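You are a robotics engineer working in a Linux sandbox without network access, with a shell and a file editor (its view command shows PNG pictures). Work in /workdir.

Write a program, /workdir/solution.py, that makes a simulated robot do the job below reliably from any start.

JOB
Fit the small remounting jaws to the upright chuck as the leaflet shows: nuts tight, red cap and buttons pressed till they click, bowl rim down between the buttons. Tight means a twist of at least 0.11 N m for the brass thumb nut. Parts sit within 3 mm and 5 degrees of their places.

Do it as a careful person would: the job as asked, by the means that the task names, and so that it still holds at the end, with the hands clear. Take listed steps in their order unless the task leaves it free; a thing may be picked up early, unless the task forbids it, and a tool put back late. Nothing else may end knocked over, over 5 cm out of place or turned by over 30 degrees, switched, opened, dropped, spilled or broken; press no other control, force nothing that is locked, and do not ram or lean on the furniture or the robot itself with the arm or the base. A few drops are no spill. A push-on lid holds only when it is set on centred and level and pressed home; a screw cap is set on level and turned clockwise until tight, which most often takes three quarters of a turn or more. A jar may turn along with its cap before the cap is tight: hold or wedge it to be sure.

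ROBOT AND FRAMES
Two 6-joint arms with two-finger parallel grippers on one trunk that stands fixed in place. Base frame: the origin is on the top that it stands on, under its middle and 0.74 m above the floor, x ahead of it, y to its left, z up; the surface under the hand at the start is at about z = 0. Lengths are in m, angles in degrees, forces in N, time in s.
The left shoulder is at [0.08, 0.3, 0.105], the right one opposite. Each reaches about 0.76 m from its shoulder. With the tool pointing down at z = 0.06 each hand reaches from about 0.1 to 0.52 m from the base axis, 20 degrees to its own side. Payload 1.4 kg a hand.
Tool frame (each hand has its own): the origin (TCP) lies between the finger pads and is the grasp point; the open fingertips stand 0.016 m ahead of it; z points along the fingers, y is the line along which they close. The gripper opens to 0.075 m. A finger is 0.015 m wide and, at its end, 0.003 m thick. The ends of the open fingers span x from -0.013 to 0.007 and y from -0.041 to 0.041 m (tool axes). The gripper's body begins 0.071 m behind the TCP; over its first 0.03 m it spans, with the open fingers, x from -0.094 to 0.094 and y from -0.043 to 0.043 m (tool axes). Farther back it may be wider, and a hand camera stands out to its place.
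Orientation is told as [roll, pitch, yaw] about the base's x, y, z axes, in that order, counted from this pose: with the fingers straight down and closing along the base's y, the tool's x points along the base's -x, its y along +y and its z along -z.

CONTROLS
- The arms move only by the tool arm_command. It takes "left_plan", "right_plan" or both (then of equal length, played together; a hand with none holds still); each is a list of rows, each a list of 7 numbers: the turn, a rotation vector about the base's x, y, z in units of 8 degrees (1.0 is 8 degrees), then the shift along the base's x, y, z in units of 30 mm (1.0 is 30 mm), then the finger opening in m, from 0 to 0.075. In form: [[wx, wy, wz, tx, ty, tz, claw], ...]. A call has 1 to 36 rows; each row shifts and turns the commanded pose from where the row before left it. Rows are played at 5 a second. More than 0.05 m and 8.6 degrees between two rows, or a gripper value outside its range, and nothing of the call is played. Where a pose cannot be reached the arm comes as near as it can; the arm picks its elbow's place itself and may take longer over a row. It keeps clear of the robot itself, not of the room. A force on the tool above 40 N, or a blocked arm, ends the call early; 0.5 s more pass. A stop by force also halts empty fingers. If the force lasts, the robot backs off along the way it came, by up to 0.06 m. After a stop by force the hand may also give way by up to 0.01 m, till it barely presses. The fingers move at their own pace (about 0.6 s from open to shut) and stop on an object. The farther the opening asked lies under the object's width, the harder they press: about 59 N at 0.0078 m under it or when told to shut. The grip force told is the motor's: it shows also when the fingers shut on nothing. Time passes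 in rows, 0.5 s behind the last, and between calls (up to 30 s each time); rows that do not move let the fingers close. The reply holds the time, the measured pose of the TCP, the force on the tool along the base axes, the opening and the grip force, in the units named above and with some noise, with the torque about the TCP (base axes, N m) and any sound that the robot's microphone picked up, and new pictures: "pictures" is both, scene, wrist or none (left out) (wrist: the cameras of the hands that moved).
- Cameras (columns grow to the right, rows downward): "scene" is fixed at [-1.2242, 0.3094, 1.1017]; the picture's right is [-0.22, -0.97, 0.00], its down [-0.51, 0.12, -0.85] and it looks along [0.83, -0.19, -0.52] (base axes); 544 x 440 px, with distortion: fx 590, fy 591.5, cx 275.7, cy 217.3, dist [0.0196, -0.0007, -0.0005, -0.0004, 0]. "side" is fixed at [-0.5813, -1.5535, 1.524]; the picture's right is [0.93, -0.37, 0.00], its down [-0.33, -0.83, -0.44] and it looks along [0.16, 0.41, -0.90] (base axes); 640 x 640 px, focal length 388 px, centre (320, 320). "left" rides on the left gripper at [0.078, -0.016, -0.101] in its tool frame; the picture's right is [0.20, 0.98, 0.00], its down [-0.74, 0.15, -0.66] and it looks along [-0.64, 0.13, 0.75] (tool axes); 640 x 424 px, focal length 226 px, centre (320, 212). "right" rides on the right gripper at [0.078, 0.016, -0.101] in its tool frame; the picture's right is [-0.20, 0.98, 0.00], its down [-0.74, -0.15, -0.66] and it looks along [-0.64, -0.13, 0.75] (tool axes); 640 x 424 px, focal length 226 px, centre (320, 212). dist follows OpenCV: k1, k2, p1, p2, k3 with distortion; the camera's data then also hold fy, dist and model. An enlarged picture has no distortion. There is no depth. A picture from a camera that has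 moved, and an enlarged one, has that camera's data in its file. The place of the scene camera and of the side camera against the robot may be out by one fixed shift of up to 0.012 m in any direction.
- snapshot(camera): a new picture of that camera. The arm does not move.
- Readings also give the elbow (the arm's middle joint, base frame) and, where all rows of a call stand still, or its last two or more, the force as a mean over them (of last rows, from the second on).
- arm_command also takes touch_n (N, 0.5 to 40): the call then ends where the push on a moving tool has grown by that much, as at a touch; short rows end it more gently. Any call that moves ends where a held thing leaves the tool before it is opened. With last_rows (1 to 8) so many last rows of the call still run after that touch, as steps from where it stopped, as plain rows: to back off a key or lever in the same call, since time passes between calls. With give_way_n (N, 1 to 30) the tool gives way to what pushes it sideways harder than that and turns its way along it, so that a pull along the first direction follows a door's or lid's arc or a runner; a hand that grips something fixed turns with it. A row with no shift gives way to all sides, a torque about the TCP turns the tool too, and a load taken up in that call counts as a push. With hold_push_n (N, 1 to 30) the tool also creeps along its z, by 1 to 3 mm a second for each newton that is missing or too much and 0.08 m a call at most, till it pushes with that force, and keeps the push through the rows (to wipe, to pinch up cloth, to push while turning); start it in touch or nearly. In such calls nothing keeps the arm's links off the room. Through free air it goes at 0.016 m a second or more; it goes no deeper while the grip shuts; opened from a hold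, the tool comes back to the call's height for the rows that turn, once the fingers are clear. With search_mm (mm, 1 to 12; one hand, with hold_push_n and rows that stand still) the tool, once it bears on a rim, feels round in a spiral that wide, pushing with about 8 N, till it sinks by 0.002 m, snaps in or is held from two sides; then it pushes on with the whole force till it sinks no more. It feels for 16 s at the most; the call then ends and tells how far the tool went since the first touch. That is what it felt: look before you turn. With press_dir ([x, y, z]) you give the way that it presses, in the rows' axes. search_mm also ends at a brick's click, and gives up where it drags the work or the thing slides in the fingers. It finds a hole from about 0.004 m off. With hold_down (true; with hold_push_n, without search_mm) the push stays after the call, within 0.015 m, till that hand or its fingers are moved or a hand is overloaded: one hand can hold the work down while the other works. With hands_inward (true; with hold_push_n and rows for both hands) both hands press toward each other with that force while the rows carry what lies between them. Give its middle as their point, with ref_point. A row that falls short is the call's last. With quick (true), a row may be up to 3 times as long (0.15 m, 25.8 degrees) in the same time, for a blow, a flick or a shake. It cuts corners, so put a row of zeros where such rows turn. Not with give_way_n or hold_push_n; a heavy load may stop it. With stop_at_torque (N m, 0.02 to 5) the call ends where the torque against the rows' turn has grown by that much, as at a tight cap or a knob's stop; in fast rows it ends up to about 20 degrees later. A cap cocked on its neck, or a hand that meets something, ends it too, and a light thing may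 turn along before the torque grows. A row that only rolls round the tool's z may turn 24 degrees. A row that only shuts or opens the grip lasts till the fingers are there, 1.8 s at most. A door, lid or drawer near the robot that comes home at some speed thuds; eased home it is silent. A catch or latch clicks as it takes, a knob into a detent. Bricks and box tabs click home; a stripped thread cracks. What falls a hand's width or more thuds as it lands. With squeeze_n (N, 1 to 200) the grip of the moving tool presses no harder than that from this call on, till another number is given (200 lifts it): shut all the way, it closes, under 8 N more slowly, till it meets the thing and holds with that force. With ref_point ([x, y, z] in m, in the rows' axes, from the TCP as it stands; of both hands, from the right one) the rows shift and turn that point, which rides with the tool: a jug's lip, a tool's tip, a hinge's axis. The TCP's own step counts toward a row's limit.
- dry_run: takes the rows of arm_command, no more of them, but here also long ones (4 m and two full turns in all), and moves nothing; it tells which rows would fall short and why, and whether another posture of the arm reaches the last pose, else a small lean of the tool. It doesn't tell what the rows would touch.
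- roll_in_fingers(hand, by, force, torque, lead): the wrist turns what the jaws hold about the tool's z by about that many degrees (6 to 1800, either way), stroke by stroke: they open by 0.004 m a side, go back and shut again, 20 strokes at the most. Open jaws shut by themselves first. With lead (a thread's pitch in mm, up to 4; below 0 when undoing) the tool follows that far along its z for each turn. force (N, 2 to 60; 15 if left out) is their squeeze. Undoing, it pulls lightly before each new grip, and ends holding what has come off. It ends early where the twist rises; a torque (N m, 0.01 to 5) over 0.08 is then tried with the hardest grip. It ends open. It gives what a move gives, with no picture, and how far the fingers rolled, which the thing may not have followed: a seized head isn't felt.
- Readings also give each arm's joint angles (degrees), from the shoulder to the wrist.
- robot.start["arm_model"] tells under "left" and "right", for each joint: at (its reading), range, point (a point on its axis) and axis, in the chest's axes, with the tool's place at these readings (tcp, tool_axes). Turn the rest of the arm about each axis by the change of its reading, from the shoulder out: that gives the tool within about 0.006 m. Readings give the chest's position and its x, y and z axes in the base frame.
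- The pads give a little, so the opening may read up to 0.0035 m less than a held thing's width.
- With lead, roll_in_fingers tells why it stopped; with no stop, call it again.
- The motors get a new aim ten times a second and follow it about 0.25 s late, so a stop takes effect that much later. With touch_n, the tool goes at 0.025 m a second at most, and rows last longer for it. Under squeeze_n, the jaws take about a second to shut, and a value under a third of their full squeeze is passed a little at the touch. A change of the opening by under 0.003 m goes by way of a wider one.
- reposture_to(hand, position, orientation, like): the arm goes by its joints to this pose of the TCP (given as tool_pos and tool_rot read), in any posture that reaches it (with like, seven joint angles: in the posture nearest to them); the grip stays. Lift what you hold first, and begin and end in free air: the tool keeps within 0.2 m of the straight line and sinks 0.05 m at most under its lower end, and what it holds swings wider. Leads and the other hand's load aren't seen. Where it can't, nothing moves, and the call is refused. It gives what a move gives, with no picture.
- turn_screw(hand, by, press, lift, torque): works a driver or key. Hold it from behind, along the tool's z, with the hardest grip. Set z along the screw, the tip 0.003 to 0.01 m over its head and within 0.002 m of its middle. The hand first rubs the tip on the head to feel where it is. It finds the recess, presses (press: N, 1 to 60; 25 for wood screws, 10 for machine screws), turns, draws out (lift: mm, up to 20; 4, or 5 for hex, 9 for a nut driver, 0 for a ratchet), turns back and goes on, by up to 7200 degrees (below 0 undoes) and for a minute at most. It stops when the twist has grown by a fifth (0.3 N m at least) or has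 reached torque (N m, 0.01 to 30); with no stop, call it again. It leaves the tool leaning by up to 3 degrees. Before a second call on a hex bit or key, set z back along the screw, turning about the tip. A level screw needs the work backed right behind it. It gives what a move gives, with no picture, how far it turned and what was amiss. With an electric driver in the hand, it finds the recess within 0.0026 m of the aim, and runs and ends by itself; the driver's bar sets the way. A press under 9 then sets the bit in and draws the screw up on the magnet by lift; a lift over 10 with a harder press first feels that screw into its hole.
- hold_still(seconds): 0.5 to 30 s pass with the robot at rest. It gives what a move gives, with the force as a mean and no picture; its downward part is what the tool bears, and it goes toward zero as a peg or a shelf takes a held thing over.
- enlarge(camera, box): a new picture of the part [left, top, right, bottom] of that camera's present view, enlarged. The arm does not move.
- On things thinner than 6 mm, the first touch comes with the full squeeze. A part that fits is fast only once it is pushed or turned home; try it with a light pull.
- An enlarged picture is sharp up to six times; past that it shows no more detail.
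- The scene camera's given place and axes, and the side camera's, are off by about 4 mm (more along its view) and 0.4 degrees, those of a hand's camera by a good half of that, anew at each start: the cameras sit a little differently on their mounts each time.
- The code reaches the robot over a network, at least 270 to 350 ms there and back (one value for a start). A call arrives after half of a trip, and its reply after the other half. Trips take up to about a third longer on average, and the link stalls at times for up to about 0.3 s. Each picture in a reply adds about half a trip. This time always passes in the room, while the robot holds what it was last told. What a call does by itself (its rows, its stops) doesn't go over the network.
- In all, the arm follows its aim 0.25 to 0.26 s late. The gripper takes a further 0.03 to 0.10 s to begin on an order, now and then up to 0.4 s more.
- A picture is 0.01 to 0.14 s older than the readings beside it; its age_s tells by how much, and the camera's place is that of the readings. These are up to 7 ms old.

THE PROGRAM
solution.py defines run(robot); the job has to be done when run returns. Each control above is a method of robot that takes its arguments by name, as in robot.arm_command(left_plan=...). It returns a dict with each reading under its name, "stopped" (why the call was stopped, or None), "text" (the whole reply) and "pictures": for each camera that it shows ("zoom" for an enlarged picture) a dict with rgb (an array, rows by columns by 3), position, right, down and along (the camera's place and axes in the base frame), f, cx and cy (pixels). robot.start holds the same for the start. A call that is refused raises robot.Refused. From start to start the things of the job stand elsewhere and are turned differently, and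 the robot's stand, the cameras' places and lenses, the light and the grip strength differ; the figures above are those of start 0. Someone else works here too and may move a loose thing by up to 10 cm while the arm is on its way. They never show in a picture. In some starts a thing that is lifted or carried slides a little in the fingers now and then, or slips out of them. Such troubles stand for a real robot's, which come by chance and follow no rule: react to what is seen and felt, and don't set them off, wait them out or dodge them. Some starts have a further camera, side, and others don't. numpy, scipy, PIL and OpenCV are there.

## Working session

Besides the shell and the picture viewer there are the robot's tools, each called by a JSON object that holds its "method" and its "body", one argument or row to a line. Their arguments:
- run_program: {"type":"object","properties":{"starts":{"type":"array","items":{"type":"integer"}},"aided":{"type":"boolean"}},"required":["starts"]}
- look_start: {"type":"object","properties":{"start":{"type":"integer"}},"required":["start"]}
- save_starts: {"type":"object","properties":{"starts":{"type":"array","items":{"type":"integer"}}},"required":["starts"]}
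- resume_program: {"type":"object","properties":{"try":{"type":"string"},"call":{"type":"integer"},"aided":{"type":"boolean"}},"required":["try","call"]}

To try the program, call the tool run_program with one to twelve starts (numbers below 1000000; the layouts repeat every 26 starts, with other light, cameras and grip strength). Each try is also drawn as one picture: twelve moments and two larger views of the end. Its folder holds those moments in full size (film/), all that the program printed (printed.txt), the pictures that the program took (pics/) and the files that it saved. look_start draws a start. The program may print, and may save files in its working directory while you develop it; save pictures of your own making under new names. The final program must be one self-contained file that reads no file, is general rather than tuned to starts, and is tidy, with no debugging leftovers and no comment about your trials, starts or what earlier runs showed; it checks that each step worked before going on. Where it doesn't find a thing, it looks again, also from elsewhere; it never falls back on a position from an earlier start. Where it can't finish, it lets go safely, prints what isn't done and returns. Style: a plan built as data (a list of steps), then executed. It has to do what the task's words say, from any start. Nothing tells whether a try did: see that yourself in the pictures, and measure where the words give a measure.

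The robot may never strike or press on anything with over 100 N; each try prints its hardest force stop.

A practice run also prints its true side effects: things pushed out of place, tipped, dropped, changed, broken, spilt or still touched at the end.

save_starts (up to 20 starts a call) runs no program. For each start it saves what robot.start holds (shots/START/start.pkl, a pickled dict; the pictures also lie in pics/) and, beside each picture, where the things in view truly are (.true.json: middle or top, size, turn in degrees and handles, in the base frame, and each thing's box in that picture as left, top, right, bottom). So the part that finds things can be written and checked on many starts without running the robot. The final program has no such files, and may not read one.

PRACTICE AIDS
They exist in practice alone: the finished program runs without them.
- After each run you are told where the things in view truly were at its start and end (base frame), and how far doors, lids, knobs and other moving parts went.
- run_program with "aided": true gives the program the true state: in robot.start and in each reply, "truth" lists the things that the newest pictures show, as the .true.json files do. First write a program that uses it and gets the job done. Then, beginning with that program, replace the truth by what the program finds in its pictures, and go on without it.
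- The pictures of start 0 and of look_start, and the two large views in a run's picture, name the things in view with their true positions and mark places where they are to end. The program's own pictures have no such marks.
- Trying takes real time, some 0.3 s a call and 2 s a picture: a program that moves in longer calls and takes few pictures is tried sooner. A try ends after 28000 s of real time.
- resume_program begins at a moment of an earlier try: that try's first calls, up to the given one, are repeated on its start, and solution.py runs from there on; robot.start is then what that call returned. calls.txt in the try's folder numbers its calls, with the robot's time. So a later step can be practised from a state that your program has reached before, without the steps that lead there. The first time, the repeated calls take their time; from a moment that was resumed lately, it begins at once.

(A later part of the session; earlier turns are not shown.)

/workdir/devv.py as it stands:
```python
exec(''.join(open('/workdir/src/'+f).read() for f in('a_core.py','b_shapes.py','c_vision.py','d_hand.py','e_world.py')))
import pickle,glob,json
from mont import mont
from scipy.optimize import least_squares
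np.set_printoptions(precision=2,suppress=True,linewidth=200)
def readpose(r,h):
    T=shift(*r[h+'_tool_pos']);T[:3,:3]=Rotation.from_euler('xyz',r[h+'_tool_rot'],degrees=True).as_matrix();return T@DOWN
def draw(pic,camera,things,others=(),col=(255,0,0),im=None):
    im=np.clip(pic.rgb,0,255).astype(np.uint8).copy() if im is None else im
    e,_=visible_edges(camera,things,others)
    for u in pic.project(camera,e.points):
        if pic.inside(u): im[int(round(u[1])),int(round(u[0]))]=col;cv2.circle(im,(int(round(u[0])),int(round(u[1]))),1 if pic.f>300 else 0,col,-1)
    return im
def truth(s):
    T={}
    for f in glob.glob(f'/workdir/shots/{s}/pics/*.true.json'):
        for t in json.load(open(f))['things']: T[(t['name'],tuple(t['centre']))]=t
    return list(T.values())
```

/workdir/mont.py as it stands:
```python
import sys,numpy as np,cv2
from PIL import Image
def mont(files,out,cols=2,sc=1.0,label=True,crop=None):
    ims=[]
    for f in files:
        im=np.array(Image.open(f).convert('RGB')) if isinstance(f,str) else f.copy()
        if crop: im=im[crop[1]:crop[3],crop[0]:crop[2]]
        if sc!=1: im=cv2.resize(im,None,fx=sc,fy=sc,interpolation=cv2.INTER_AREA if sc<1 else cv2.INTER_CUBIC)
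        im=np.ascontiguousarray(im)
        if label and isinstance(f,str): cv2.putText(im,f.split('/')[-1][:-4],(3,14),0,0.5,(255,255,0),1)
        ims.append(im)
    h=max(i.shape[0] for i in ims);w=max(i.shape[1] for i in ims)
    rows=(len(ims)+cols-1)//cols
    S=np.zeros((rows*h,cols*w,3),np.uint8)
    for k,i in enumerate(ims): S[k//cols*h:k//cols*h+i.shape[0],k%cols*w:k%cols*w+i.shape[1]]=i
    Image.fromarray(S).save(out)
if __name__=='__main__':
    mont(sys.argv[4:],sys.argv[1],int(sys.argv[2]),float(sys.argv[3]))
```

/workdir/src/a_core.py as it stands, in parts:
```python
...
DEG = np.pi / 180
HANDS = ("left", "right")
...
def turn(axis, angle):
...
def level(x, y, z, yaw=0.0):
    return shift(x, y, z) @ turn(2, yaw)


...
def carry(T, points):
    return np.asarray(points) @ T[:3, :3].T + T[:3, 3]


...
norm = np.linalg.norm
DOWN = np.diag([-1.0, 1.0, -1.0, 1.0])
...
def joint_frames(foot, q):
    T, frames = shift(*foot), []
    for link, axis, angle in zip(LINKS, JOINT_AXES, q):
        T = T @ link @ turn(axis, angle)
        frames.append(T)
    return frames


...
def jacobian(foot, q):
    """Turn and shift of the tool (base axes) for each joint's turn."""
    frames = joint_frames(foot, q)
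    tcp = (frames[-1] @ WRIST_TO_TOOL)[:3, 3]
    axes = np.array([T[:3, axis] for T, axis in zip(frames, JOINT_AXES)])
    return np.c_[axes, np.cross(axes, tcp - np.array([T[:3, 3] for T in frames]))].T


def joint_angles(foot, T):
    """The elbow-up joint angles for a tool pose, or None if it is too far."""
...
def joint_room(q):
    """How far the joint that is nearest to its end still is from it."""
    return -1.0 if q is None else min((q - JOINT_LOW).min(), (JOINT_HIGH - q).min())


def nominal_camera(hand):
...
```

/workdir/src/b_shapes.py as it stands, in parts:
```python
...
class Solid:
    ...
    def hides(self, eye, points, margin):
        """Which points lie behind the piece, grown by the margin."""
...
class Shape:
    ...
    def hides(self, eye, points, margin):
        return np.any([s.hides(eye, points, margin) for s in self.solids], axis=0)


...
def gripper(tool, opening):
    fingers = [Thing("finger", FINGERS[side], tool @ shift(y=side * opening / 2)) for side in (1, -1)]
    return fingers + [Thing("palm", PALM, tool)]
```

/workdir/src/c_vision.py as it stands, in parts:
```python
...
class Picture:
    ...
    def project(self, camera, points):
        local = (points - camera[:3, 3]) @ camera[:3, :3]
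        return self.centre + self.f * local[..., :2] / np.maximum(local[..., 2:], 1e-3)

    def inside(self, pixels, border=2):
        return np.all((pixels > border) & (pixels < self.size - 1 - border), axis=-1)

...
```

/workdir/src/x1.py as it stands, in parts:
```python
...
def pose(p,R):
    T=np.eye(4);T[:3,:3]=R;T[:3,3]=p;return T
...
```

{"method": "run_program", "body": {
  "starts": [3,8]
}}

```text
start 3: the program ran to its end; ended at 99 s after 66 calls; force stops 0; side effects: none; picture: runs/011_start3/film.png
truly, at the start (base frame, m): small plywood quarter middle [0.213, -0.364, 0.006], turned 2.0 degrees; small plywood quarter middle [0.17, -0.036, 0.006], turned 151.0 degrees; small plywood quarter middle [0.394, -0.261, 0.006], turned -69.0 degrees; small plywood quarter middle [0.439, 0.074, 0.006], turned -90.0 degrees; rough ash bowl middle [0.551, 0.264, 0.032], turned -109.0 degrees; red dust cap middle [0.317, 0.084, 0.023], turned -81.0 degrees; brass thumb nut middle [0.233, 0.244, 0.025], turned -127.0 degrees; black jaw button middle [0.291, 0.25, 0.021], turned -81.0 degrees; black jaw button middle [0.333, 0.256, 0.021], turned -81.0 degrees; brass thumb nut middle [0.256, 0.202, 0.025], turned -81.0 degrees; black jaw button middle [0.298, 0.208, 0.021], turned -81.0 degrees; black jaw button middle [0.339, 0.215, 0.021], turned -81.0 degrees; brass thumb nut middle [0.262, 0.161, 0.025], turned -81.0 degrees; black jaw button middle [0.304, 0.167, 0.021], turned -81.0 degrees; black jaw button middle [0.345, 0.173, 0.021], turned -81.0 degrees; brass thumb nut middle [0.269, 0.119, 0.025], turned -81.0 degrees
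truly, at the end (base frame, m): small plywood quarter middle [0.213, -0.364, 0.006], turned 2.0 degrees; small plywood quarter middle [0.17, -0.036, 0.006], turned 151.0 degrees; small plywood quarter middle [0.394, -0.261, 0.006], turned -69.0 degrees; small plywood quarter middle [0.439, 0.074, 0.006], turned -90.0 degrees; rough ash bowl middle [0.551, 0.264, 0.032], turned -109.0 degrees; red dust cap middle [0.317, 0.084, 0.023], turned -81.0 degrees; brass thumb nut middle [0.233, 0.244, 0.025], turned -127.0 degrees; black jaw button middle [0.291, 0.25, 0.021], turned -81.0 degrees; black jaw button middle [0.333, 0.256, 0.021], turned -81.0 degrees; brass thumb nut middle [0.256, 0.202, 0.025], turned -81.0 degrees; black jaw button middle [0.298, 0.208, 0.021], turned -81.0 degrees; black jaw button middle [0.339, 0.215, 0.021], turned -81.0 degrees; brass thumb nut middle [0.262, 0.161, 0.025], turned -81.0 degrees; black jaw button middle [0.304, 0.167, 0.021], turned -81.0 degrees; black jaw button middle [0.345, 0.173, 0.021], turned -81.0 degrees; brass thumb nut middle [0.269, 0.119, 0.025], turned -81.0 degrees
!! stopped in row 8 (left hand): the arm was blocked; the commanded pose is now the measured one t: 52.3
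left_tool_pos: [0.2721, 0.4003, 0.1425]
left_tool_rot: [-1.5, -0.1, 38.9]
left_force: [-1.1, -0.9, -0.8]
left_moment: [0.0, 0.03, 0.03]
left_opening: 0.0503
left_finger_force: 0.1
left_joint a
!! stopped in row 3 (left hand): the arm was blocked; the commanded pose is now the measured one t: 53.7
left_tool_pos: [0.2595, 0.3995, 0.1206]
left_tool_rot: [-1.5, -1.3, 42.1]
left_force: [-1.5, -0.6, -1.3]
left_moment: [-0.02, -0.02, -0.05]
left_opening: 0.0503
left_finger_force: 0.0
left_joi
!! stopped in row 3 (left hand): the arm was blocked; the commanded pose is now the measured one t: 56.6
left_tool_pos: [0.2531, 0.3987, 0.104]
left_tool_rot: [-1.7, -2.0, 43.7]
left_force: [-0.9, 0.5, 0.2]
left_moment: [-0.03, -0.04, 0.03]
left_opening: 0.0503
left_finger_force: 0.1
left_joint a
!! stopped in row 3 (left hand): the arm was blocked; the commanded pose is now the measured one t: 59.7
left_tool_pos: [0.2469, 0.3984, 0.0843]
left_tool_rot: [-2.1, -3.0, 45.1]
left_force: [0.8, -1.0, 0.2]
left_moment: [-0.01, -0.02, -0.01]
left_opening: 0.0503
left_finger_force: 0.1
left_joint
!! stopped in row 3 (left hand): the arm was blocked (forearm on something outside); the commanded pose is now the measured one t: 62.7
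left_tool_pos: [0.2433, 0.398, 0.0709]
left_tool_rot: [-2.2, -3.4, 46.1]
left_force: [-0.1, -1.3, 0.4]
left_moment: [0.01, 0.05, 0.04]
left_opening: 0.0503
left_finger_force: 0.1
left_joint an
!! stopped in row 3 (left hand): the arm was blocked; the commanded pose is now the measured one t: 65.8
left_tool_pos: [0.2419, 0.3982, 0.0468]
left_tool_rot: [-3.6, -5.1, 47.5]
left_force: [0.9, -0.9, -0.8]
left_moment: [-0.03, -0.02, -0.01]
left_opening: 0.0503
left_finger_force: 0.1
left_join
!! stopped in row 3 (left hand): the arm was blocked; the commanded pose is now the measured one t: 96.7
left_tool_pos: [0.2124, 0.3867, 0.0651]
left_tool_rot: [0.0, 2.1, 48.8]
left_force: [0.8, -0.2, 0.9]
left_moment: [-0.08, 0.01, -0.01]
left_opening: 0.0501
left_finger_force: 0.1
left_joint an

start 8: the program ran to its end; ended at 100 s after 66 calls; force stops 2, the hardest at 54 N; side effects: none; picture: runs/011_start8/film.png
truly, at the start (base frame, m): small plywood quarter middle [0.2, -0.43, 0.006], turned -21.0 degrees; small plywood quarter middle [0.209, -0.108, 0.006], turned 6.0 degrees; small plywood quarter middle [0.389, -0.408, 0.006], turned -79.0 degrees; small plywood quarter middle [0.194, 0.017, 0.006], turned 14.0 degrees; rough ash bowl middle [0.539, 0.247, 0.032], turned -84.0 degrees; brass thumb nut middle [0.319, 0.195, 0.025], turned -90.0 degrees; black jaw button middle [0.361, 0.195, 0.021], turned -90.0 degrees; black jaw button middle [0.403, 0.194, 0.021], turned -90.0 degrees; black jaw button middle [0.36, 0.153, 0.021], turned -90.0 degrees; black jaw button middle [0.402, 0.152, 0.021], turned -90.0 degrees; black jaw button middle [0.36, 0.111, 0.021], turned -90.0 degrees; black jaw button middle [0.402, 0.11, 0.021],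 turned -90.0 degrees; black jaw button middle [0.36, 0.069, 0.021], turned -90.0 degrees; black jaw button middle [0.402, 0.068, 0.021], turned -90.0 degrees; button board middle [0.36, 0.111, 0.009], turned -90.0 degrees; leaflet middle [0.646, -0.123, 0.133], turned -89.0 degrees
truly, at the end (base frame, m): small plywood quarter middle [0.2, -0.43, 0.006], turned -21.0 degrees; small plywood quarter middle [0.209, -0.108, 0.006], turned 6.0 degrees; small plywood quarter middle [0.389, -0.408, 0.006], turned -79.0 degrees; small plywood quarter middle [0.194, 0.017, 0.006], turned 14.0 degrees; rough ash bowl middle [0.539, 0.247, 0.032], turned -84.0 degrees; red dust cap middle [0.36, 0.027, 0.023], turned -90.0 degrees; brass thumb nut middle [0.319, 0.195, 0.025], turned -90.0 degrees; black jaw button middle [0.361, 0.195, 0.021], turned -90.0 degrees; black jaw button middle [0.403, 0.194, 0.021], turned -90.0 degrees; black jaw button middle [0.36, 0.153, 0.021], turned -90.0 degrees; black jaw button middle [0.402, 0.152, 0.021], turned -90.0 degrees; black jaw button middle [0.36, 0.111, 0.021], turned -90.0 degrees; black jaw button middle [0.402, 0.11, 0.021], turned -90.0 degrees; black jaw button middle [0.36, 0.069, 0.021], turned -90.0 degrees; black jaw button middle [0.402, 0.068, 0.021], turned -90.0 degrees; button board middle [0.36, 0.111, 0.009], turned -90.0 degrees
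ce on the tool passed its limit at 54 N (the readings are from after the stop); the commanded pose is now the measured one t: 17.6
left_tool_pos: [0.3974, 0.2942, 0.1223]
left_tool_rot: [-0.6, 0.7, 0.2]
left_force: [-0.5, 0.2, -0.5]
left_moment: [0.03, -0.03, 0.02]
left_opening: 0.0749
left_finger_force: 0.0
left_joint an
!! stopped in row 6 (left hand): the arm was blocked; the commanded pose is now the measured one t: 52.7
left_tool_pos: [0.3193, 0.3596, 0.1411]
left_tool_rot: [-5.8, -0.8, 24.0]
left_force: [0.9, 0.5, 0.0]
left_moment: [-0.03, 0.0, -0.03]
left_opening: 0.05
left_finger_force: 0.1
left_joint angl
!! stopped in row 3 (left hand): the arm was blocked (forearm on something outside); the commanded pose is now the measured one t: 54.1
left_tool_pos: [0.3072, 0.3557, 0.1231]
left_tool_rot: [-7.1, -3.3, 27.3]
left_force: [-0.1, -0.1, 0.1]
left_moment: [-0.01, -0.04, 0.02]
left_opening: 0.05
left_finger_force: 0.0
left_joint a
!! stopped in row 3 (left hand): the arm was blocked; the commanded pose is now the measured one t: 57.3
left_tool_pos: [0.3023, 0.3534, 0.1068]
left_tool_rot: [-9.0, -6.0, 29.6]
left_force: [0.3, -0.9, -0.8]
left_moment: [-0.06, -0.05, -0.03]
left_opening: 0.05
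left_finger_force: 0.1
left_joint 
!! stopped in row 4 (left hand): the arm was blocked (hand on something outside); the commanded pose is now the measured one t: 60.7
left_tool_pos: [0.2992, 0.3516, 0.0857]
left_tool_rot: [-11.7, -9.9, 32.3]
left_force: [-0.3, -0.4, -0.8]
left_moment: [0.0, -0.06, -0.02]
left_opening: 0.05
left_finger_force: 0.1
left_joint 
!! stopped in row 3 (left hand): the arm was blocked; the commanded pose is now the measured one t: 63.9
left_tool_pos: [0.3002, 0.35, 0.0752]
left_tool_rot: [-13.6, -12.1, 33.8]
left_force: [0.8, -1.1, -0.6]
left_moment: [0.0, -0.05, -0.03]
left_opening: 0.05
left_finger_force: 0.1
left_joint an
!! stopped in row 4 (left hand): the arm was blocked (forearm on something outside); the commanded pose is now the measured one t: 67.2
left_tool_pos: [0.3029, 0.3488, 0.0627]
left_tool_rot: [-15.7, -14.0, 35.1]
left_force: [0.0, -1.5, -0.7]
left_moment: [-0.03, -0.06, -0.02]
left_opening: 0.05
left_finger_force: 0.1
left_join
!! stopped in row 4 (left hand): the arm was blocked; the commanded pose is now the measured one t: 98.4
left_tool_pos: [0.2671, 0.348, 0.0723]
left_tool_rot: [-9.5, -5.9, 36.8]
left_force: [0.3, -0.4, -0.1]
left_moment: [-0.04, 0.04, 0.0]
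left_opening: 0.05
left_finger_force: 0.1
left_joint angl
```

```bash
cd /workdir; cat > t4.py <<'E'
from devv import *
for f in sorted(glob.glob('runs/011_*/log.pkl')):
    D=pickle.load(open(f,'rb'))
    for name in HANDS:
        d=[x for x in D if x[0]==name]
        E=np.array([x[2]-x[1] for x in d]);Tq=np.array([jacobian(x[5],x[2]).T@np.r_[x[4],x[3]] for x in d])
        out=[]
        for j in range(6):
            A=np.c_[E[:,j],np.ones(len(E))];c=np.linalg.lstsq(A,Tq[:,j],rcond=None)[0];out.append((c[0],c[1],(A@c-Tq[:,j]).std()))
        print(f,name);print(np.array(out).T)
        if '_start3' in f and name=='right':
            for x,e,t in zip(d,E,Tq): print(e/DEG,t,x[3],x[4])
E
python3 t4.py
```

```text
runs/011_start3/log.pkl left
[[17.08  3.02 18.73  1.67  2.21  5.31]
 [-0.1   0.05  0.11  0.03 -0.13  0.02]
 [ 0.09  0.08  0.24  0.19  0.12  0.04]]
runs/011_start3/log.pkl right
[[65.38 70.68 76.87  8.63  8.41  6.89]
 [-0.05 -0.74 -0.07 -0.05  0.07 -0.01]
 [ 0.21  0.45  0.28  0.18  0.14  0.06]]
[ 0.11  0.    0.03  0.15  0.06 -0.01] [-0.02  0.02  0.03  0.03 -0.04  0.03] [ 0.03 -0.21  0.  ] [-0.01  0.02  0.02]
[-0.02  0.08 -0.56  0.35  0.06  0.02] [ 0.04 -0.53 -0.59  0.02  0.11 -0.  ] [0.2  0.23 2.55] [ 0.05 -0.01  0.01]
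[-0.07 -1.55 -2.49  3.88  0.16  0.07] [-0.36 -3.19 -3.26  0.35  0.29  0.01] [ 0.95 -1.28 15.78] [ 0.35 -0.07 -0.04]
[-0.18 -2.79 -3.62  6.21  0.57  0.28] [-0.64 -4.75 -4.65  0.74  0.34  0.08] [ 0.87 -2.79 23.97] [ 0.51 -0.1  -0.03]
[-0.4  -3.77 -4.26  8.57  0.92  0.5 ] [-0.89 -5.78 -5.46  1.1   0.41  0.1 ] [ 0.74 -4.04 29.74] [ 0.67 -0.14 -0.07]
[-0.43 -4.31 -3.88  6.97  2.01  1.12] [-0.63 -5.66 -5.04  1.26  0.47  0.2 ] [-0.37 -3.7  29.09] [ 0.66 -0.21  0.04]
[-1.03 -3.55 -4.37 10.34 -0.32  0.26] [-1.29 -6.06 -5.67  1.33 -0.1  -0.04] [ 0.89 -5.12 31.78] [ 0.27 -0.17 -0.25]
[-0.18 -4.3  -3.79  8.66  3.02  1.29] [-0.18 -5.89 -5.45  1.37  0.53  0.15] [-0.48 -1.62 31.15] [ 0.32 -0.14  0.09]
[ 0.15 -3.94 -4.31  9.06  1.23 -2.01] [ 0.29 -5.79 -6.04  1.21  0.02 -0.18] [ 0.63  2.12 31.79] [-0.81 -0.08 -0.06]
[-0.88 -4.51 -4.03  9.11  2.73 -1.9 ] [-0.93 -5.88 -5.12  1.66  0.42 -0.25] [-1.32 -3.45 31.64] [ 0.48 -0.12 -0.39]
[-0.35 -3.69 -4.16  7.16  0.34 -1.42] [-0.09 -5.44 -5.53  1.    0.19 -0.19] [ 0.45  0.52 28.86] [-0.29 -0.16 -0.15]
[ 0.43 -4.21 -3.76  9.87  0.13 -0.94] [ 0.5  -5.6  -5.19  1.66  0.22 -0.1 ] [-1.78  1.85 31.28] [-0.64 -0.15  0.01]
[-0.3  -3.98 -4.49  8.16  0.85 -0.21] [-0.08 -5.83 -6.14  0.99  0.01 -0.19] [ 1.29  0.83 31.11] [-0.52 -0.13 -0.13]
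[ 0.33 -4.78 -4.15  7.06  2.67 -0.55] [ 0.15 -6.01 -6.08  1.16  0.4  -0.18] [ 0.29  1.46 32.12] [-0.27 -0.14 -0.1 ]
[ 0.19 -4.12 -4.28  6.59 -1.05  1.74] [ 0.3  -5.73 -6.4   0.7  -0.15  0.15] [ 2.24  1.33 30.39] [-0.74 -0.14  0.23]
[-0.02  0.76  0.46 -0.49  0.35  0.32] [-0.02  0.19  0.24 -0.05 -0.06  0.04] [-0.02 -0.29 -1.14] [ 0.01 -0.02  0.03]
runs/011_start8/log.pkl left
[[24.52 11.94 29.05  3.64 -1.38  2.21]
 [-0.19 -0.04  0.1  -0.   -0.13 -0.02]
 [ 0.2   0.17  0.19  0.14  0.1   0.05]]
runs/011_start8/log.pkl right
[[50.73 64.64 72.71  4.94  9.16  6.92]
 [-0.24 -0.95 -0.42  0.23  0.13  0.06]
 [ 0.18  0.58  0.35  0.22  0.11  0.05]]
```

```bash
cd /workdir; ls runs/011_start8/film | head -20; python3 mont.py v/a.png 2 1.0 runs/011_start8/film/08*.png runs/011_start3/film/08*.png shots/8/pics/000_left.png shots/3/pics/000_left.png 2>&1 | tail -1; grep -n "stopped" runs/011_start8/printed.txt | head -3
```

```text
00_0s.png
01_12s.png
02_18s.png
03_29s.png
04_40s.png
05_46s.png
06_59s.png
07_66s.png
08_77s.png
09_88s.png
10_94s.png
11_100s.png
1:!! stopped in row 2 (right hand): the force on the tool passed its limit at 46 N (the readings are from after the stop); the commanded pose is now the measured one t: 14.4
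9:!! stopped in row 3 (right hand): the force on the tool passed its limit at 54 N (the readings are from after the stop); the commanded pose is now the measured one t: 17.6
17:!! stopped in row 6 (left hand): the arm was blocked; the commanded pose is now the measured one t: 52.7
```

View /workdir/runs/011_start8/film.png

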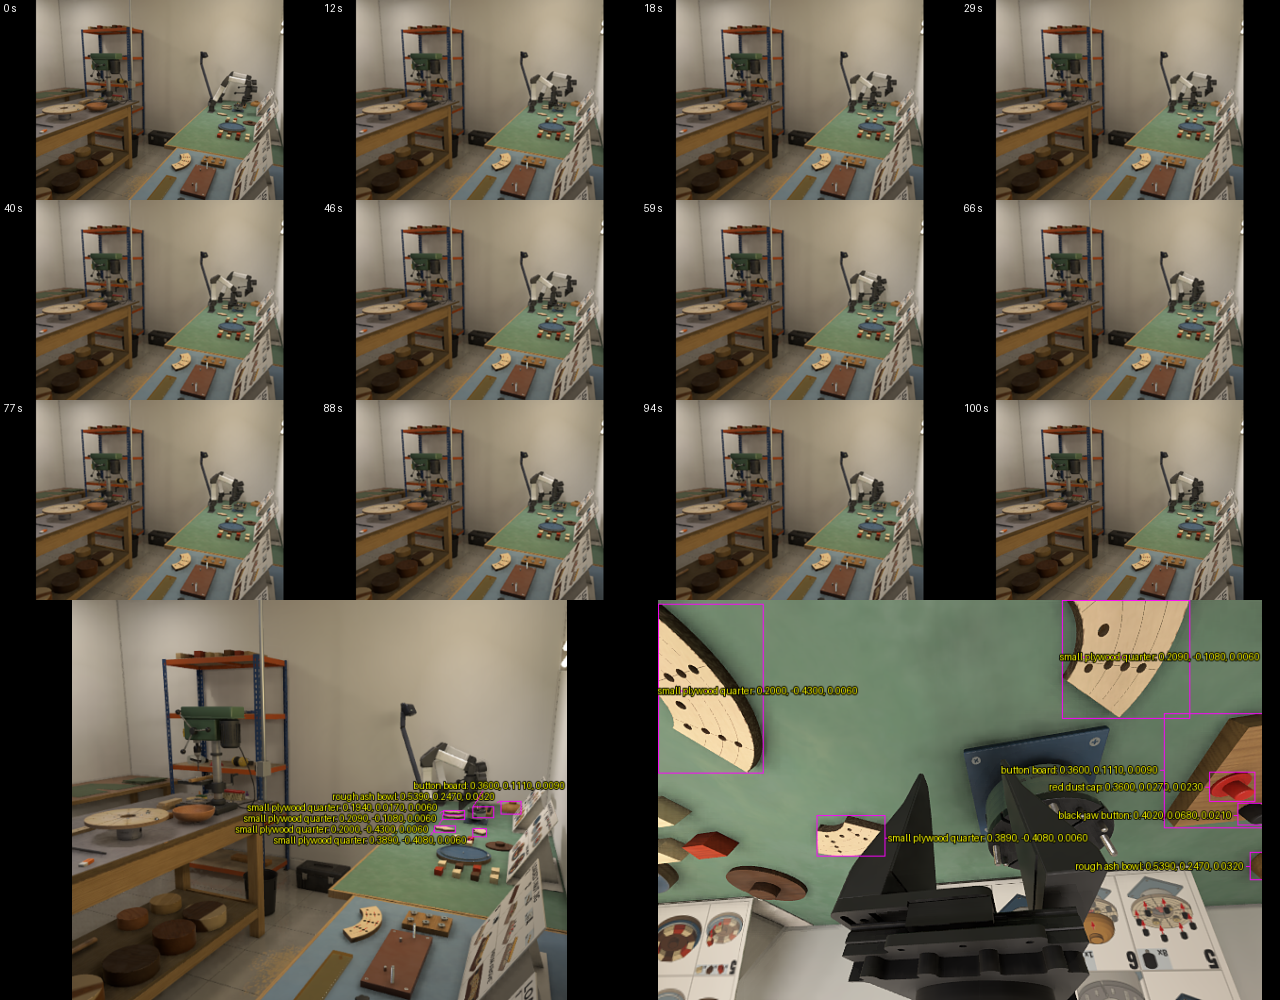

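```bash
cd /workdir
cat > t5.py <<'E'
from devv import *
from collections import defaultdict
S=defaultdict(list);ims=[]
for s in range(26):
    st=pickle.load(open(f'shots/{s}/start.pkl','rb'));tr=truth(s)
    reps=[st]
    if glob.glob(f'runs/007_start{s}/log.pkl'): reps=pickle.load(open(f'runs/007_start{s}/log.pkl','rb'))
    for r in reps:
        for h in HANDS:
            if h not in r['pictures']: continue
            P=Picture(r['pictures'][h]);T=readpose(r,h);cam=T@nominal_camera(h);G=gripper(T,.075)
            rgb=P.rgb+2;g=(rgb[...,1]>1.12*rgb[...,0])&(rgb[...,1]>1.08*rgb[...,2])
            green=np.median(rgb[g],0);S['green'].append(np.r_[np.log(green[0]/green[1]),np.log(green[2]/green[1]),np.log(green[1]/128),g.mean()])
            for t in tr:
                z={'small plywood quarter':.012,'rough ash bowl':.04,'button board':.018}.get(t['name'])
                if not z: continue
                p=np.array([t['centre'][:2]+[z]]);u=P.project(cam,p)
                if not P.inside(u,20).all() or any(o.hides(cam[:3,3],p,.02)[0] for o in G) or (p[0]-cam[:3,3])@cam[:3,2]<.05: continue
                x,y=u[0].astype(int);c=np.median(rgb[y-8:y+9,x-8:x+9].reshape(-1,3),0)/green
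                S[t['name']].append(np.r_[np.log(c[0]/c[1]),np.log(c[2]/c[1]),np.log(c[1]),s])
    ims.append(st['pictures']['right']['rgb'])
for k,v in S.items():
    v=np.array(v);print(k,len(v));print(np.percentile(v,[0,10,25,50,75,90,100],axis=0).T[:3 if k!='green' else 4])
mont(ims[:24],'v/a.png',4,.55)
E
python3 t5.py
```

```text
green 100
[[-0.31 -0.27 -0.24 -0.2  -0.18 -0.14 -0.12]
 [-0.29 -0.27 -0.24 -0.21 -0.17 -0.14 -0.1 ]
 [-0.44 -0.29 -0.18 -0.02  0.08  0.17  0.31]
 [ 0.01  0.3   0.34  0.4   0.43  0.46  0.52]]
small plywood quarter 63
[[ 0.01  0.31  0.33  0.33  0.34  0.35  0.36]
 [-0.08 -0.05 -0.04 -0.03 -0.03 -0.02  0.01]
 [-0.05  0.31  0.34  0.4   0.45  0.55  0.67]]
button board 3
[[ 0.25  0.29  0.34  0.44  0.47  0.48  0.49]
 [-0.24 -0.22 -0.19 -0.14 -0.    0.08  0.14]
 [-1.29 -1.11 -0.85 -0.42 -0.27 -0.18 -0.12]]
rough ash bowl 4
[[ 0.49  0.49  0.5   0.5   0.5   0.51  0.51]
 [-0.38 -0.38 -0.36 -0.35 -0.34 -0.33 -0.33]
 [-0.04 -0.01  0.04  0.07  0.08  0.08  0.08]]
```

View /workdir/v/a.png

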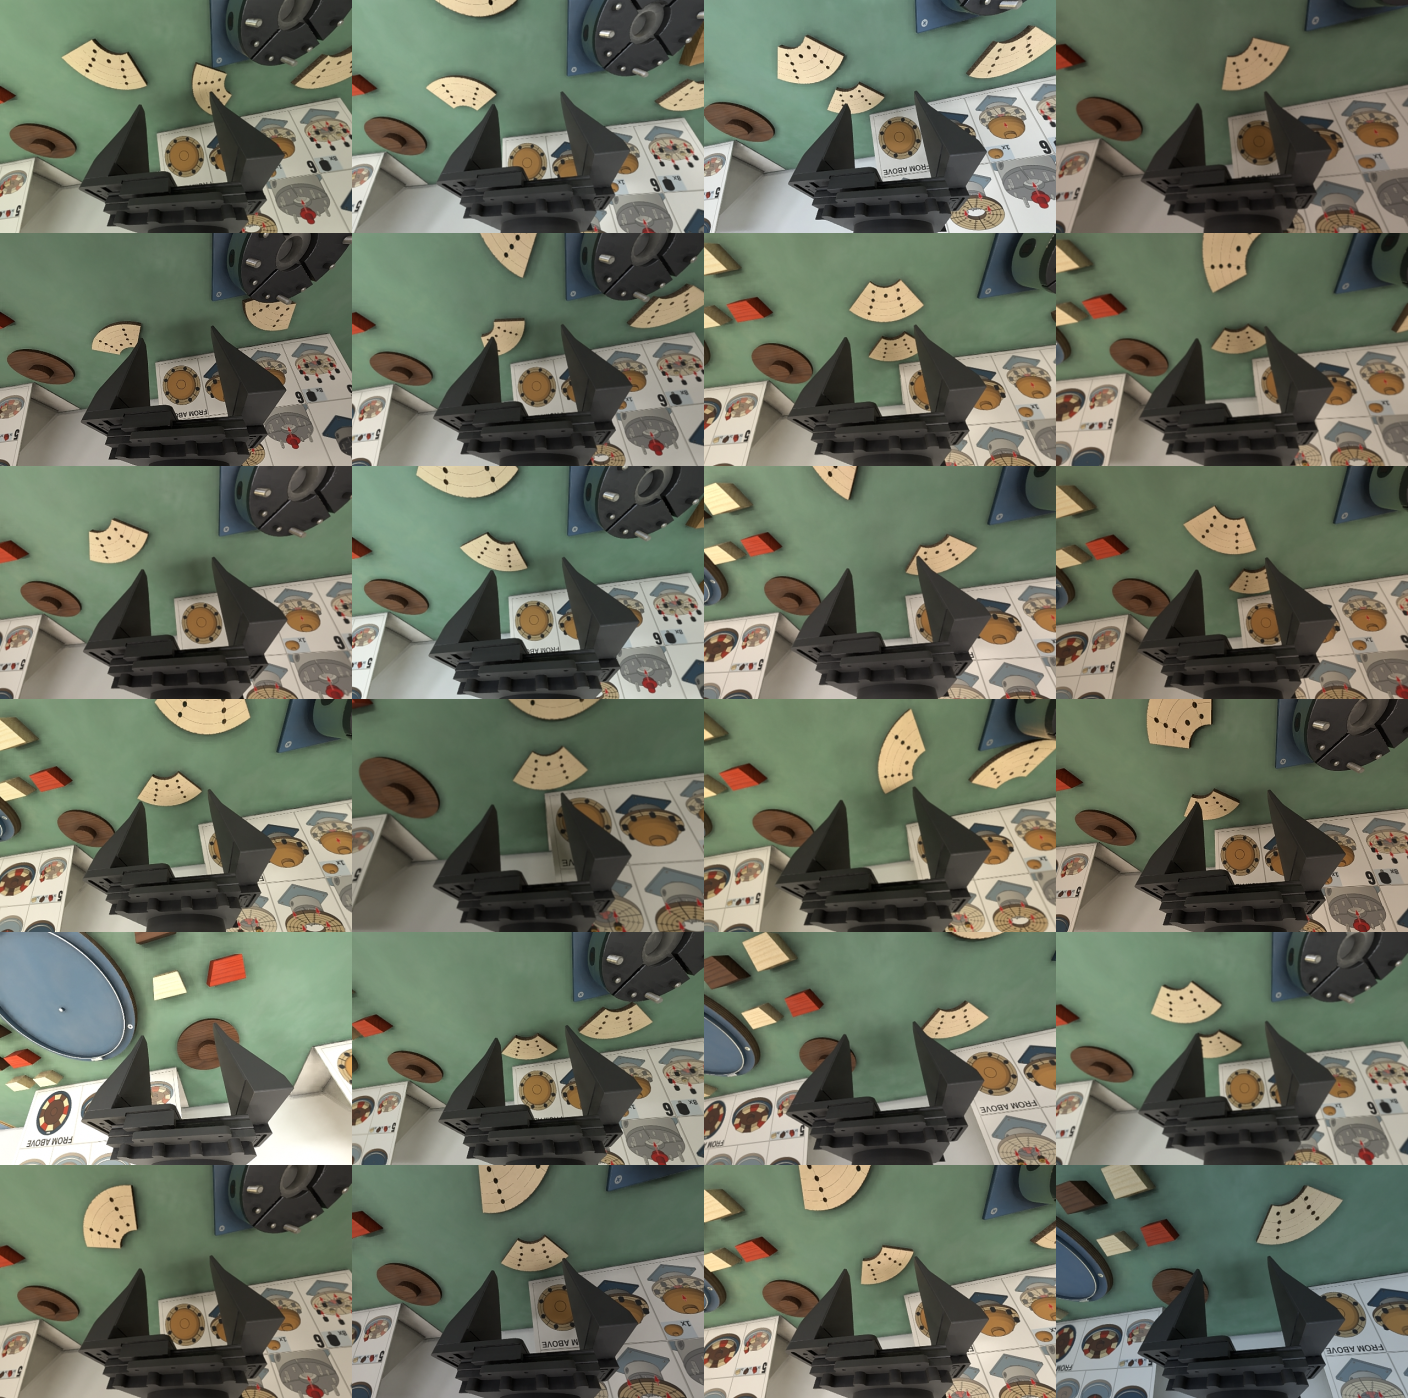

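```bash
cd /workdir; cat > t6.py <<'E'
from devv import *
rng=np.random.default_rng(0)
X,Y=np.meshgrid(np.arange(0.02,.64,.025),np.arange(-.5,.38,.025));G=np.c_[X.ravel(),Y.ravel(),X.ravel()*0+.012]
G=G[(np.hypot(G[:,0]-.06,abs(G[:,1])-.3)>.09)&((G[:,0]<.54)|(G[:,1]>.1))]
pic=Picture(dict(rgb=np.zeros((424,640,3)),f=226.5,cx=320,cy=212))
def cover(h,T):
    cam=T@nominal_camera(h);u=pic.project(cam,G);d=G-cam[:3,3];r=norm(d,axis=1)
    ok=pic.inside(u,25)&(d@cam[:3,2]>.05)
    for o in gripper(T,.075): ok&=~o.hides(cam[:3,3],G,.012)
    res=r*r/abs(d[:,2])/226.5*1000
    return ok*np.clip(2.2/res,0,1)**2
C=[]
for h,s in(('left',1),('right',-1)):
    foot=np.array([.06,.3*s,.105])
    while sum(c[0]==h for c in C)<2500:
        p=[rng.integers(10,21)*.02,s*rng.integers(5,17)*.02,rng.integers(7,15)*.02];yaw=rng.integers(-18,18)*10;pitch=rng.integers(0,4)*10
        az=np.arctan2(p[1]-foot[1],p[0]-foot[0])
        T=level(*p,az)@turn(1,-pitch*DEG)@turn(2,yaw*DEG)@DOWN;q=joint_angles(foot,T)
        if joint_room(q)<3*DEG or q[1]<-25*DEG: continue
        Fr=joint_frames(foot,q);pts=np.vstack([[f[:3,3] for f in Fr[2:]],carry(T,[[.1,0,-.11],[-.07,0,-.08]])])
        if pts[:,1].max()+.04>.38 or (s*pts[:,1]).min()<.06 or pts[:,0].max()>.43: continue
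        C.append((h,p,pitch,yaw,cover(h,T),q))
st=pickle.load(open('shots/3/start.pkl','rb'))
miss=np.prod([1-.8*cover(h,readpose(st,h)) for h in HANDS],0)
for k in range(4):
    for h in HANDS:
        c=min((c for c in C if c[0]==h),key=lambda c:(miss*(1-.8*c[4])).sum());miss=miss*(1-.8*c[4]);print(c[:4],c[5]/DEG,'%.3f %.2f'%(miss.mean(),(miss>.3).mean()))
E
python3 t6.py
```

```text
('left', [np.float64(0.2), np.float64(0.1), np.float64(0.22)], np.int64(20), np.int64(50)) [-46.05 -13.72   5.57 -11.63  -3.05  41.57] 0.587 0.58
('right', [np.float64(0.22), np.float64(-0.1), np.float64(0.28)], np.int64(30), np.int64(-100)) [ 36.74 -21.69   3.23 -10.73   7.24 -87.29] 0.455 0.44
('left', [np.float64(0.32), np.float64(0.18), np.float64(0.24)], np.int64(20), np.int64(120)) [-14.43 -14.32   5.31 -10.69  -3.52 110.27] 0.355 0.36
('right', [np.float64(0.34), np.float64(-0.28), np.float64(0.24)], np.int64(20), np.int64(-70)) [ -5.77  -7.22  -3.41  -9.1    3.36 -60.73] 0.254 0.25
('left', [np.float64(0.38), np.float64(0.26), np.float64(0.28)], np.int64(30), np.int64(100)) [  3.42  -9.21  -5.17 -15.2   -5.25  90.84] 0.207 0.21
('right', [np.float64(0.2), np.float64(-0.18), np.float64(0.18)], np.int64(10), np.int64(10)) [ 42.81 -17.12  15.51  -8.38  -0.38   7.83] 0.156 0.15
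('left', [np.float64(0.38), np.float64(0.14), np.float64(0.2)], np.int64(20), np.int64(10)) [-25.28  12.34 -16.53 -15.81  -0.44   8.8 ] 0.134 0.13
('right', [np.float64(0.24), np.float64(-0.32), np.float64(0.18)], np.int64(10), np.int64(-30)) [-12.95 -18.69  16.76  -8.01   1.15 -23.49] 0.105 0.08
```

```bash
cd /workdir; cat > t7.py <<'E'
from devv import *
L=pickle.load(open('runs/008_start3/log.pkl','rb'))
def tint(rgb):
    lg=np.log(rgb+3);t=np.stack([lg[...,0]-lg[...,1],lg[...,2]-lg[...,1],lg[...,1]],-1)
    g=(t[...,0]+t[...,1]<-.16)&(t[...,0]<-.03);m=np.median(t[g],0);g=norm(t[...,:2]-m[:2],axis=-1)<.08
    return t-np.median(t[g],0)
ims=[]
for r,h in((L[8][2],'left'),(L[13][2],'left'),(L[-1][2],'right')):
    P=Picture(r['pictures'][h]);t=tint(P.rgb);im=P.rgb.astype(np.uint8).copy();ims.append(im)
for s,k,h in((16,3,'left'),(23,4,'right'),(23,4,'left')):
    r=pickle.load(open(f'runs/007_start{s}/log.pkl','rb'))[k];P=Picture(r['pictures'][h]);ims.append(P.rgb.astype(np.uint8))
pickle.dump([tint(i.astype(np.float32)) for i in ims],open('v/tints.pkl','wb'))
mont(ims,'v/a.png',2)
E
python3 t7.py
```

```text
(no output)
```

View /workdir/v/a.png

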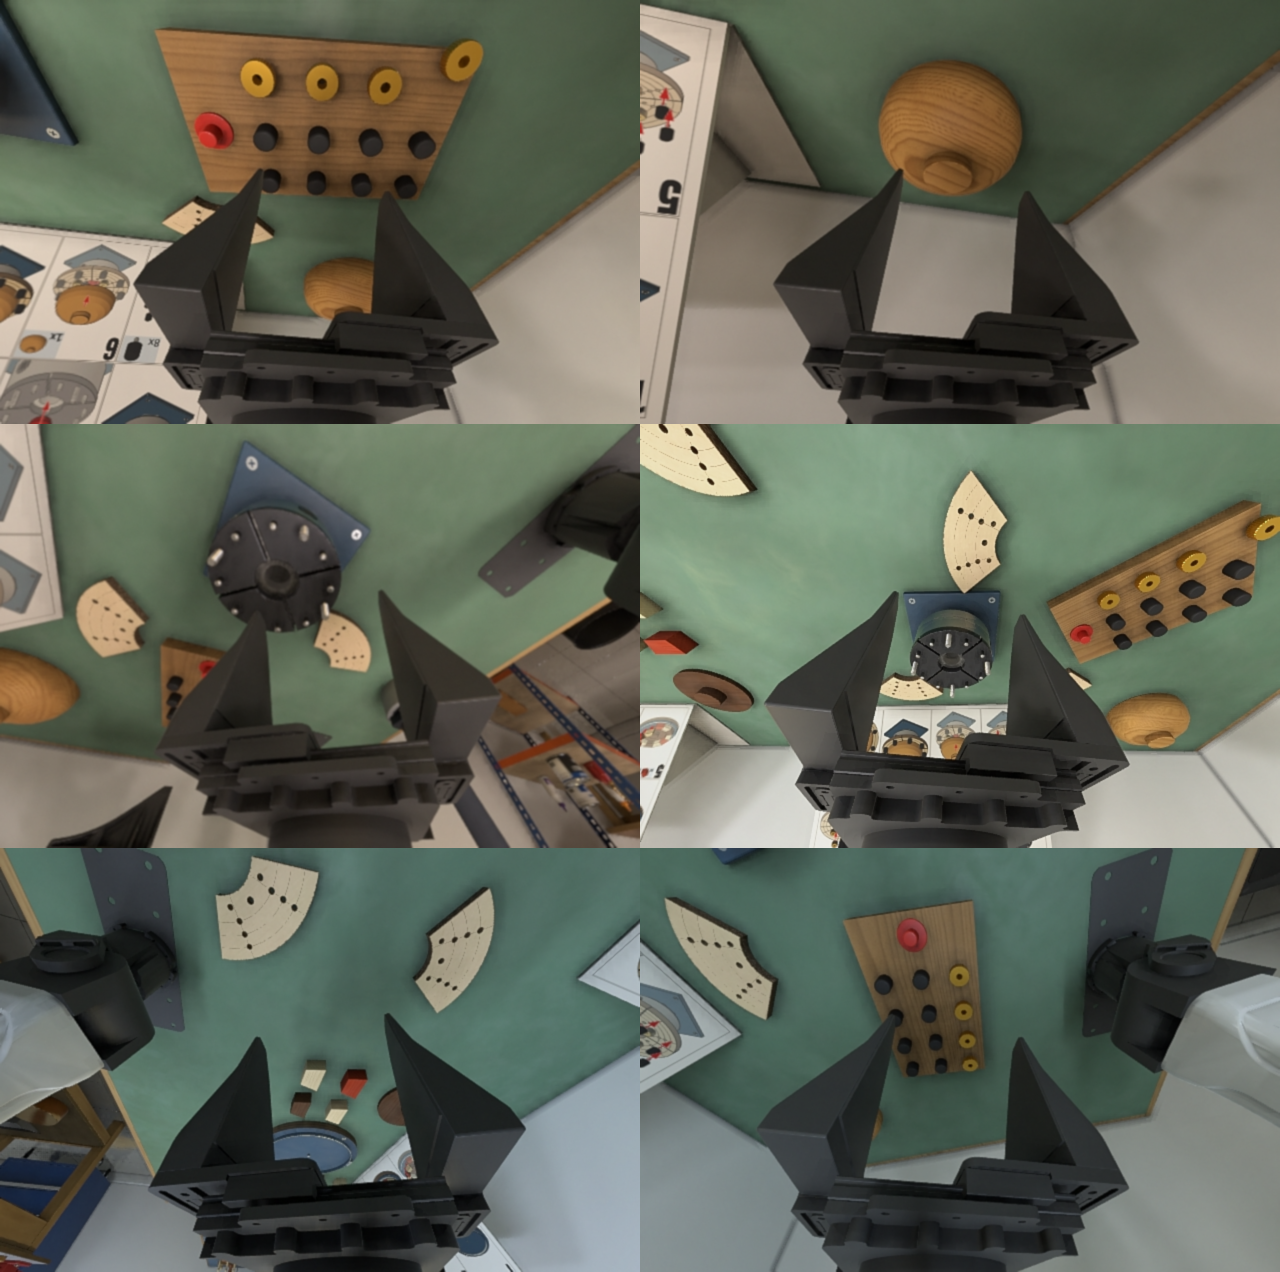

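```bash
cd /workdir; python3 - <<'E'
import pickle,numpy as np
np.set_printoptions(precision=2,suppress=True)
T=pickle.load(open('v/tints.pkl','rb'))
def s(n,x,y,r=4):
    k=(y//424)*2+x//640;x%=640;y%=424;print(n,np.median(T[k][y-r:y+r+1,x-r:x+r+1].reshape(-1,3),0))
for n,P in dict(board=[(200,60),(345,115),(1110,630),(1200,545),(880,940),(950,930)],bowl=[(950,100),(900,130),(1000,150),(30,690),(1140,720),(340,280)],plate=[(30,100),(280,490),(340,520),(950,600),(735,853)],top=[(260,550),(300,600),(930,650),(970,675)],cap=[(205,122),(1075,637),(915,928)],nut=[(250,72),(395,80),(1198,558),(965,972)],button=[(265,138),(370,142),(1192,590),(921,980)],quarter=[(700,460),(960,520),(110,600),(290,890),(470,930),(710,940)],foot=[(520,560),(120,880)],leaf=[(20,470),(740,1030)]).items():
    for x,y in P: s(n,x,y,2)
E
cat > t8.py <<'E'
from devv import *
L=pickle.load(open('runs/008_start3/log.pkl','rb'))
ims=[l[3][0]['rgb'] for l in L if l[0]=='bowl']+[l[3][1]['rgb'] for l in L if l[0]=='board'][3:]+[[l[3][2]['rgb'] for l in L if l[0]=='board' and len(l[3])>2][2]]
mont(ims,'v/a.png',2)
E
python3 t8.py
```

```text
board [ 0.47 -0.22  0.2 ]
board [ 0.47 -0.21 -0.01]
board [ 0.48 -0.24 -0.46]
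board [ 0.47 -0.26 -0.22]
board [ 0.5  -0.23 -0.07]
board [ 0.48 -0.19 -0.02]
bowl [ 0.54 -0.36  0.19]
bowl [ 0.52 -0.39  0.32]
bowl [ 0.54 -0.39  0.05]
bowl [ 0.5  -0.33  0.03]
bowl [ 0.48 -0.34  0.05]
bowl [ 0.53 -0.39 -0.08]
plate [ 0.07  0.31 -0.52]
plate [ 0.06  0.33 -0.41]
plate [ 0.07  0.32 -0.29]
plate [-0.01  0.36 -0.77]
plate [-0.01  0.36 -0.45]
top [ 0.2   0.21 -0.52]
top [ 0.23  0.18 -0.98]
top [ 0.21  0.2  -0.89]
top [ 0.21  0.17 -0.98]
cap [ 1.45  0.04 -0.63]
cap [ 1.46  0.01 -1.08]
cap [ 1.04  0.16 -0.45]
nut [ 0.46 -0.84  0.46]
nut [ 0.49 -0.89  0.13]
nut [ 0.45 -0.86 -0.02]
nut [ 0.48 -0.77  0.13]
button [ 0.23  0.18 -0.63]
button [ 0.22  0.19 -0.74]
button [ 0.22  0.15 -0.96]
button [ 0.2   0.18 -0.86]
quarter [0.26 0.   0.44]
quarter [ 0.3  -0.03  0.38]
quarter [ 0.34 -0.05  0.37]
quarter [ 0.34 -0.03  0.43]
quarter [ 0.34 -0.04  0.38]
quarter [ 0.34 -0.04  0.49]
foot [ 0.23  0.18 -0.58]
foot [ 0.21  0.19 -0.58]
leaf [ 0.17  0.17 -0.14]
leaf [ 0.04  0.04 -0.32]
```

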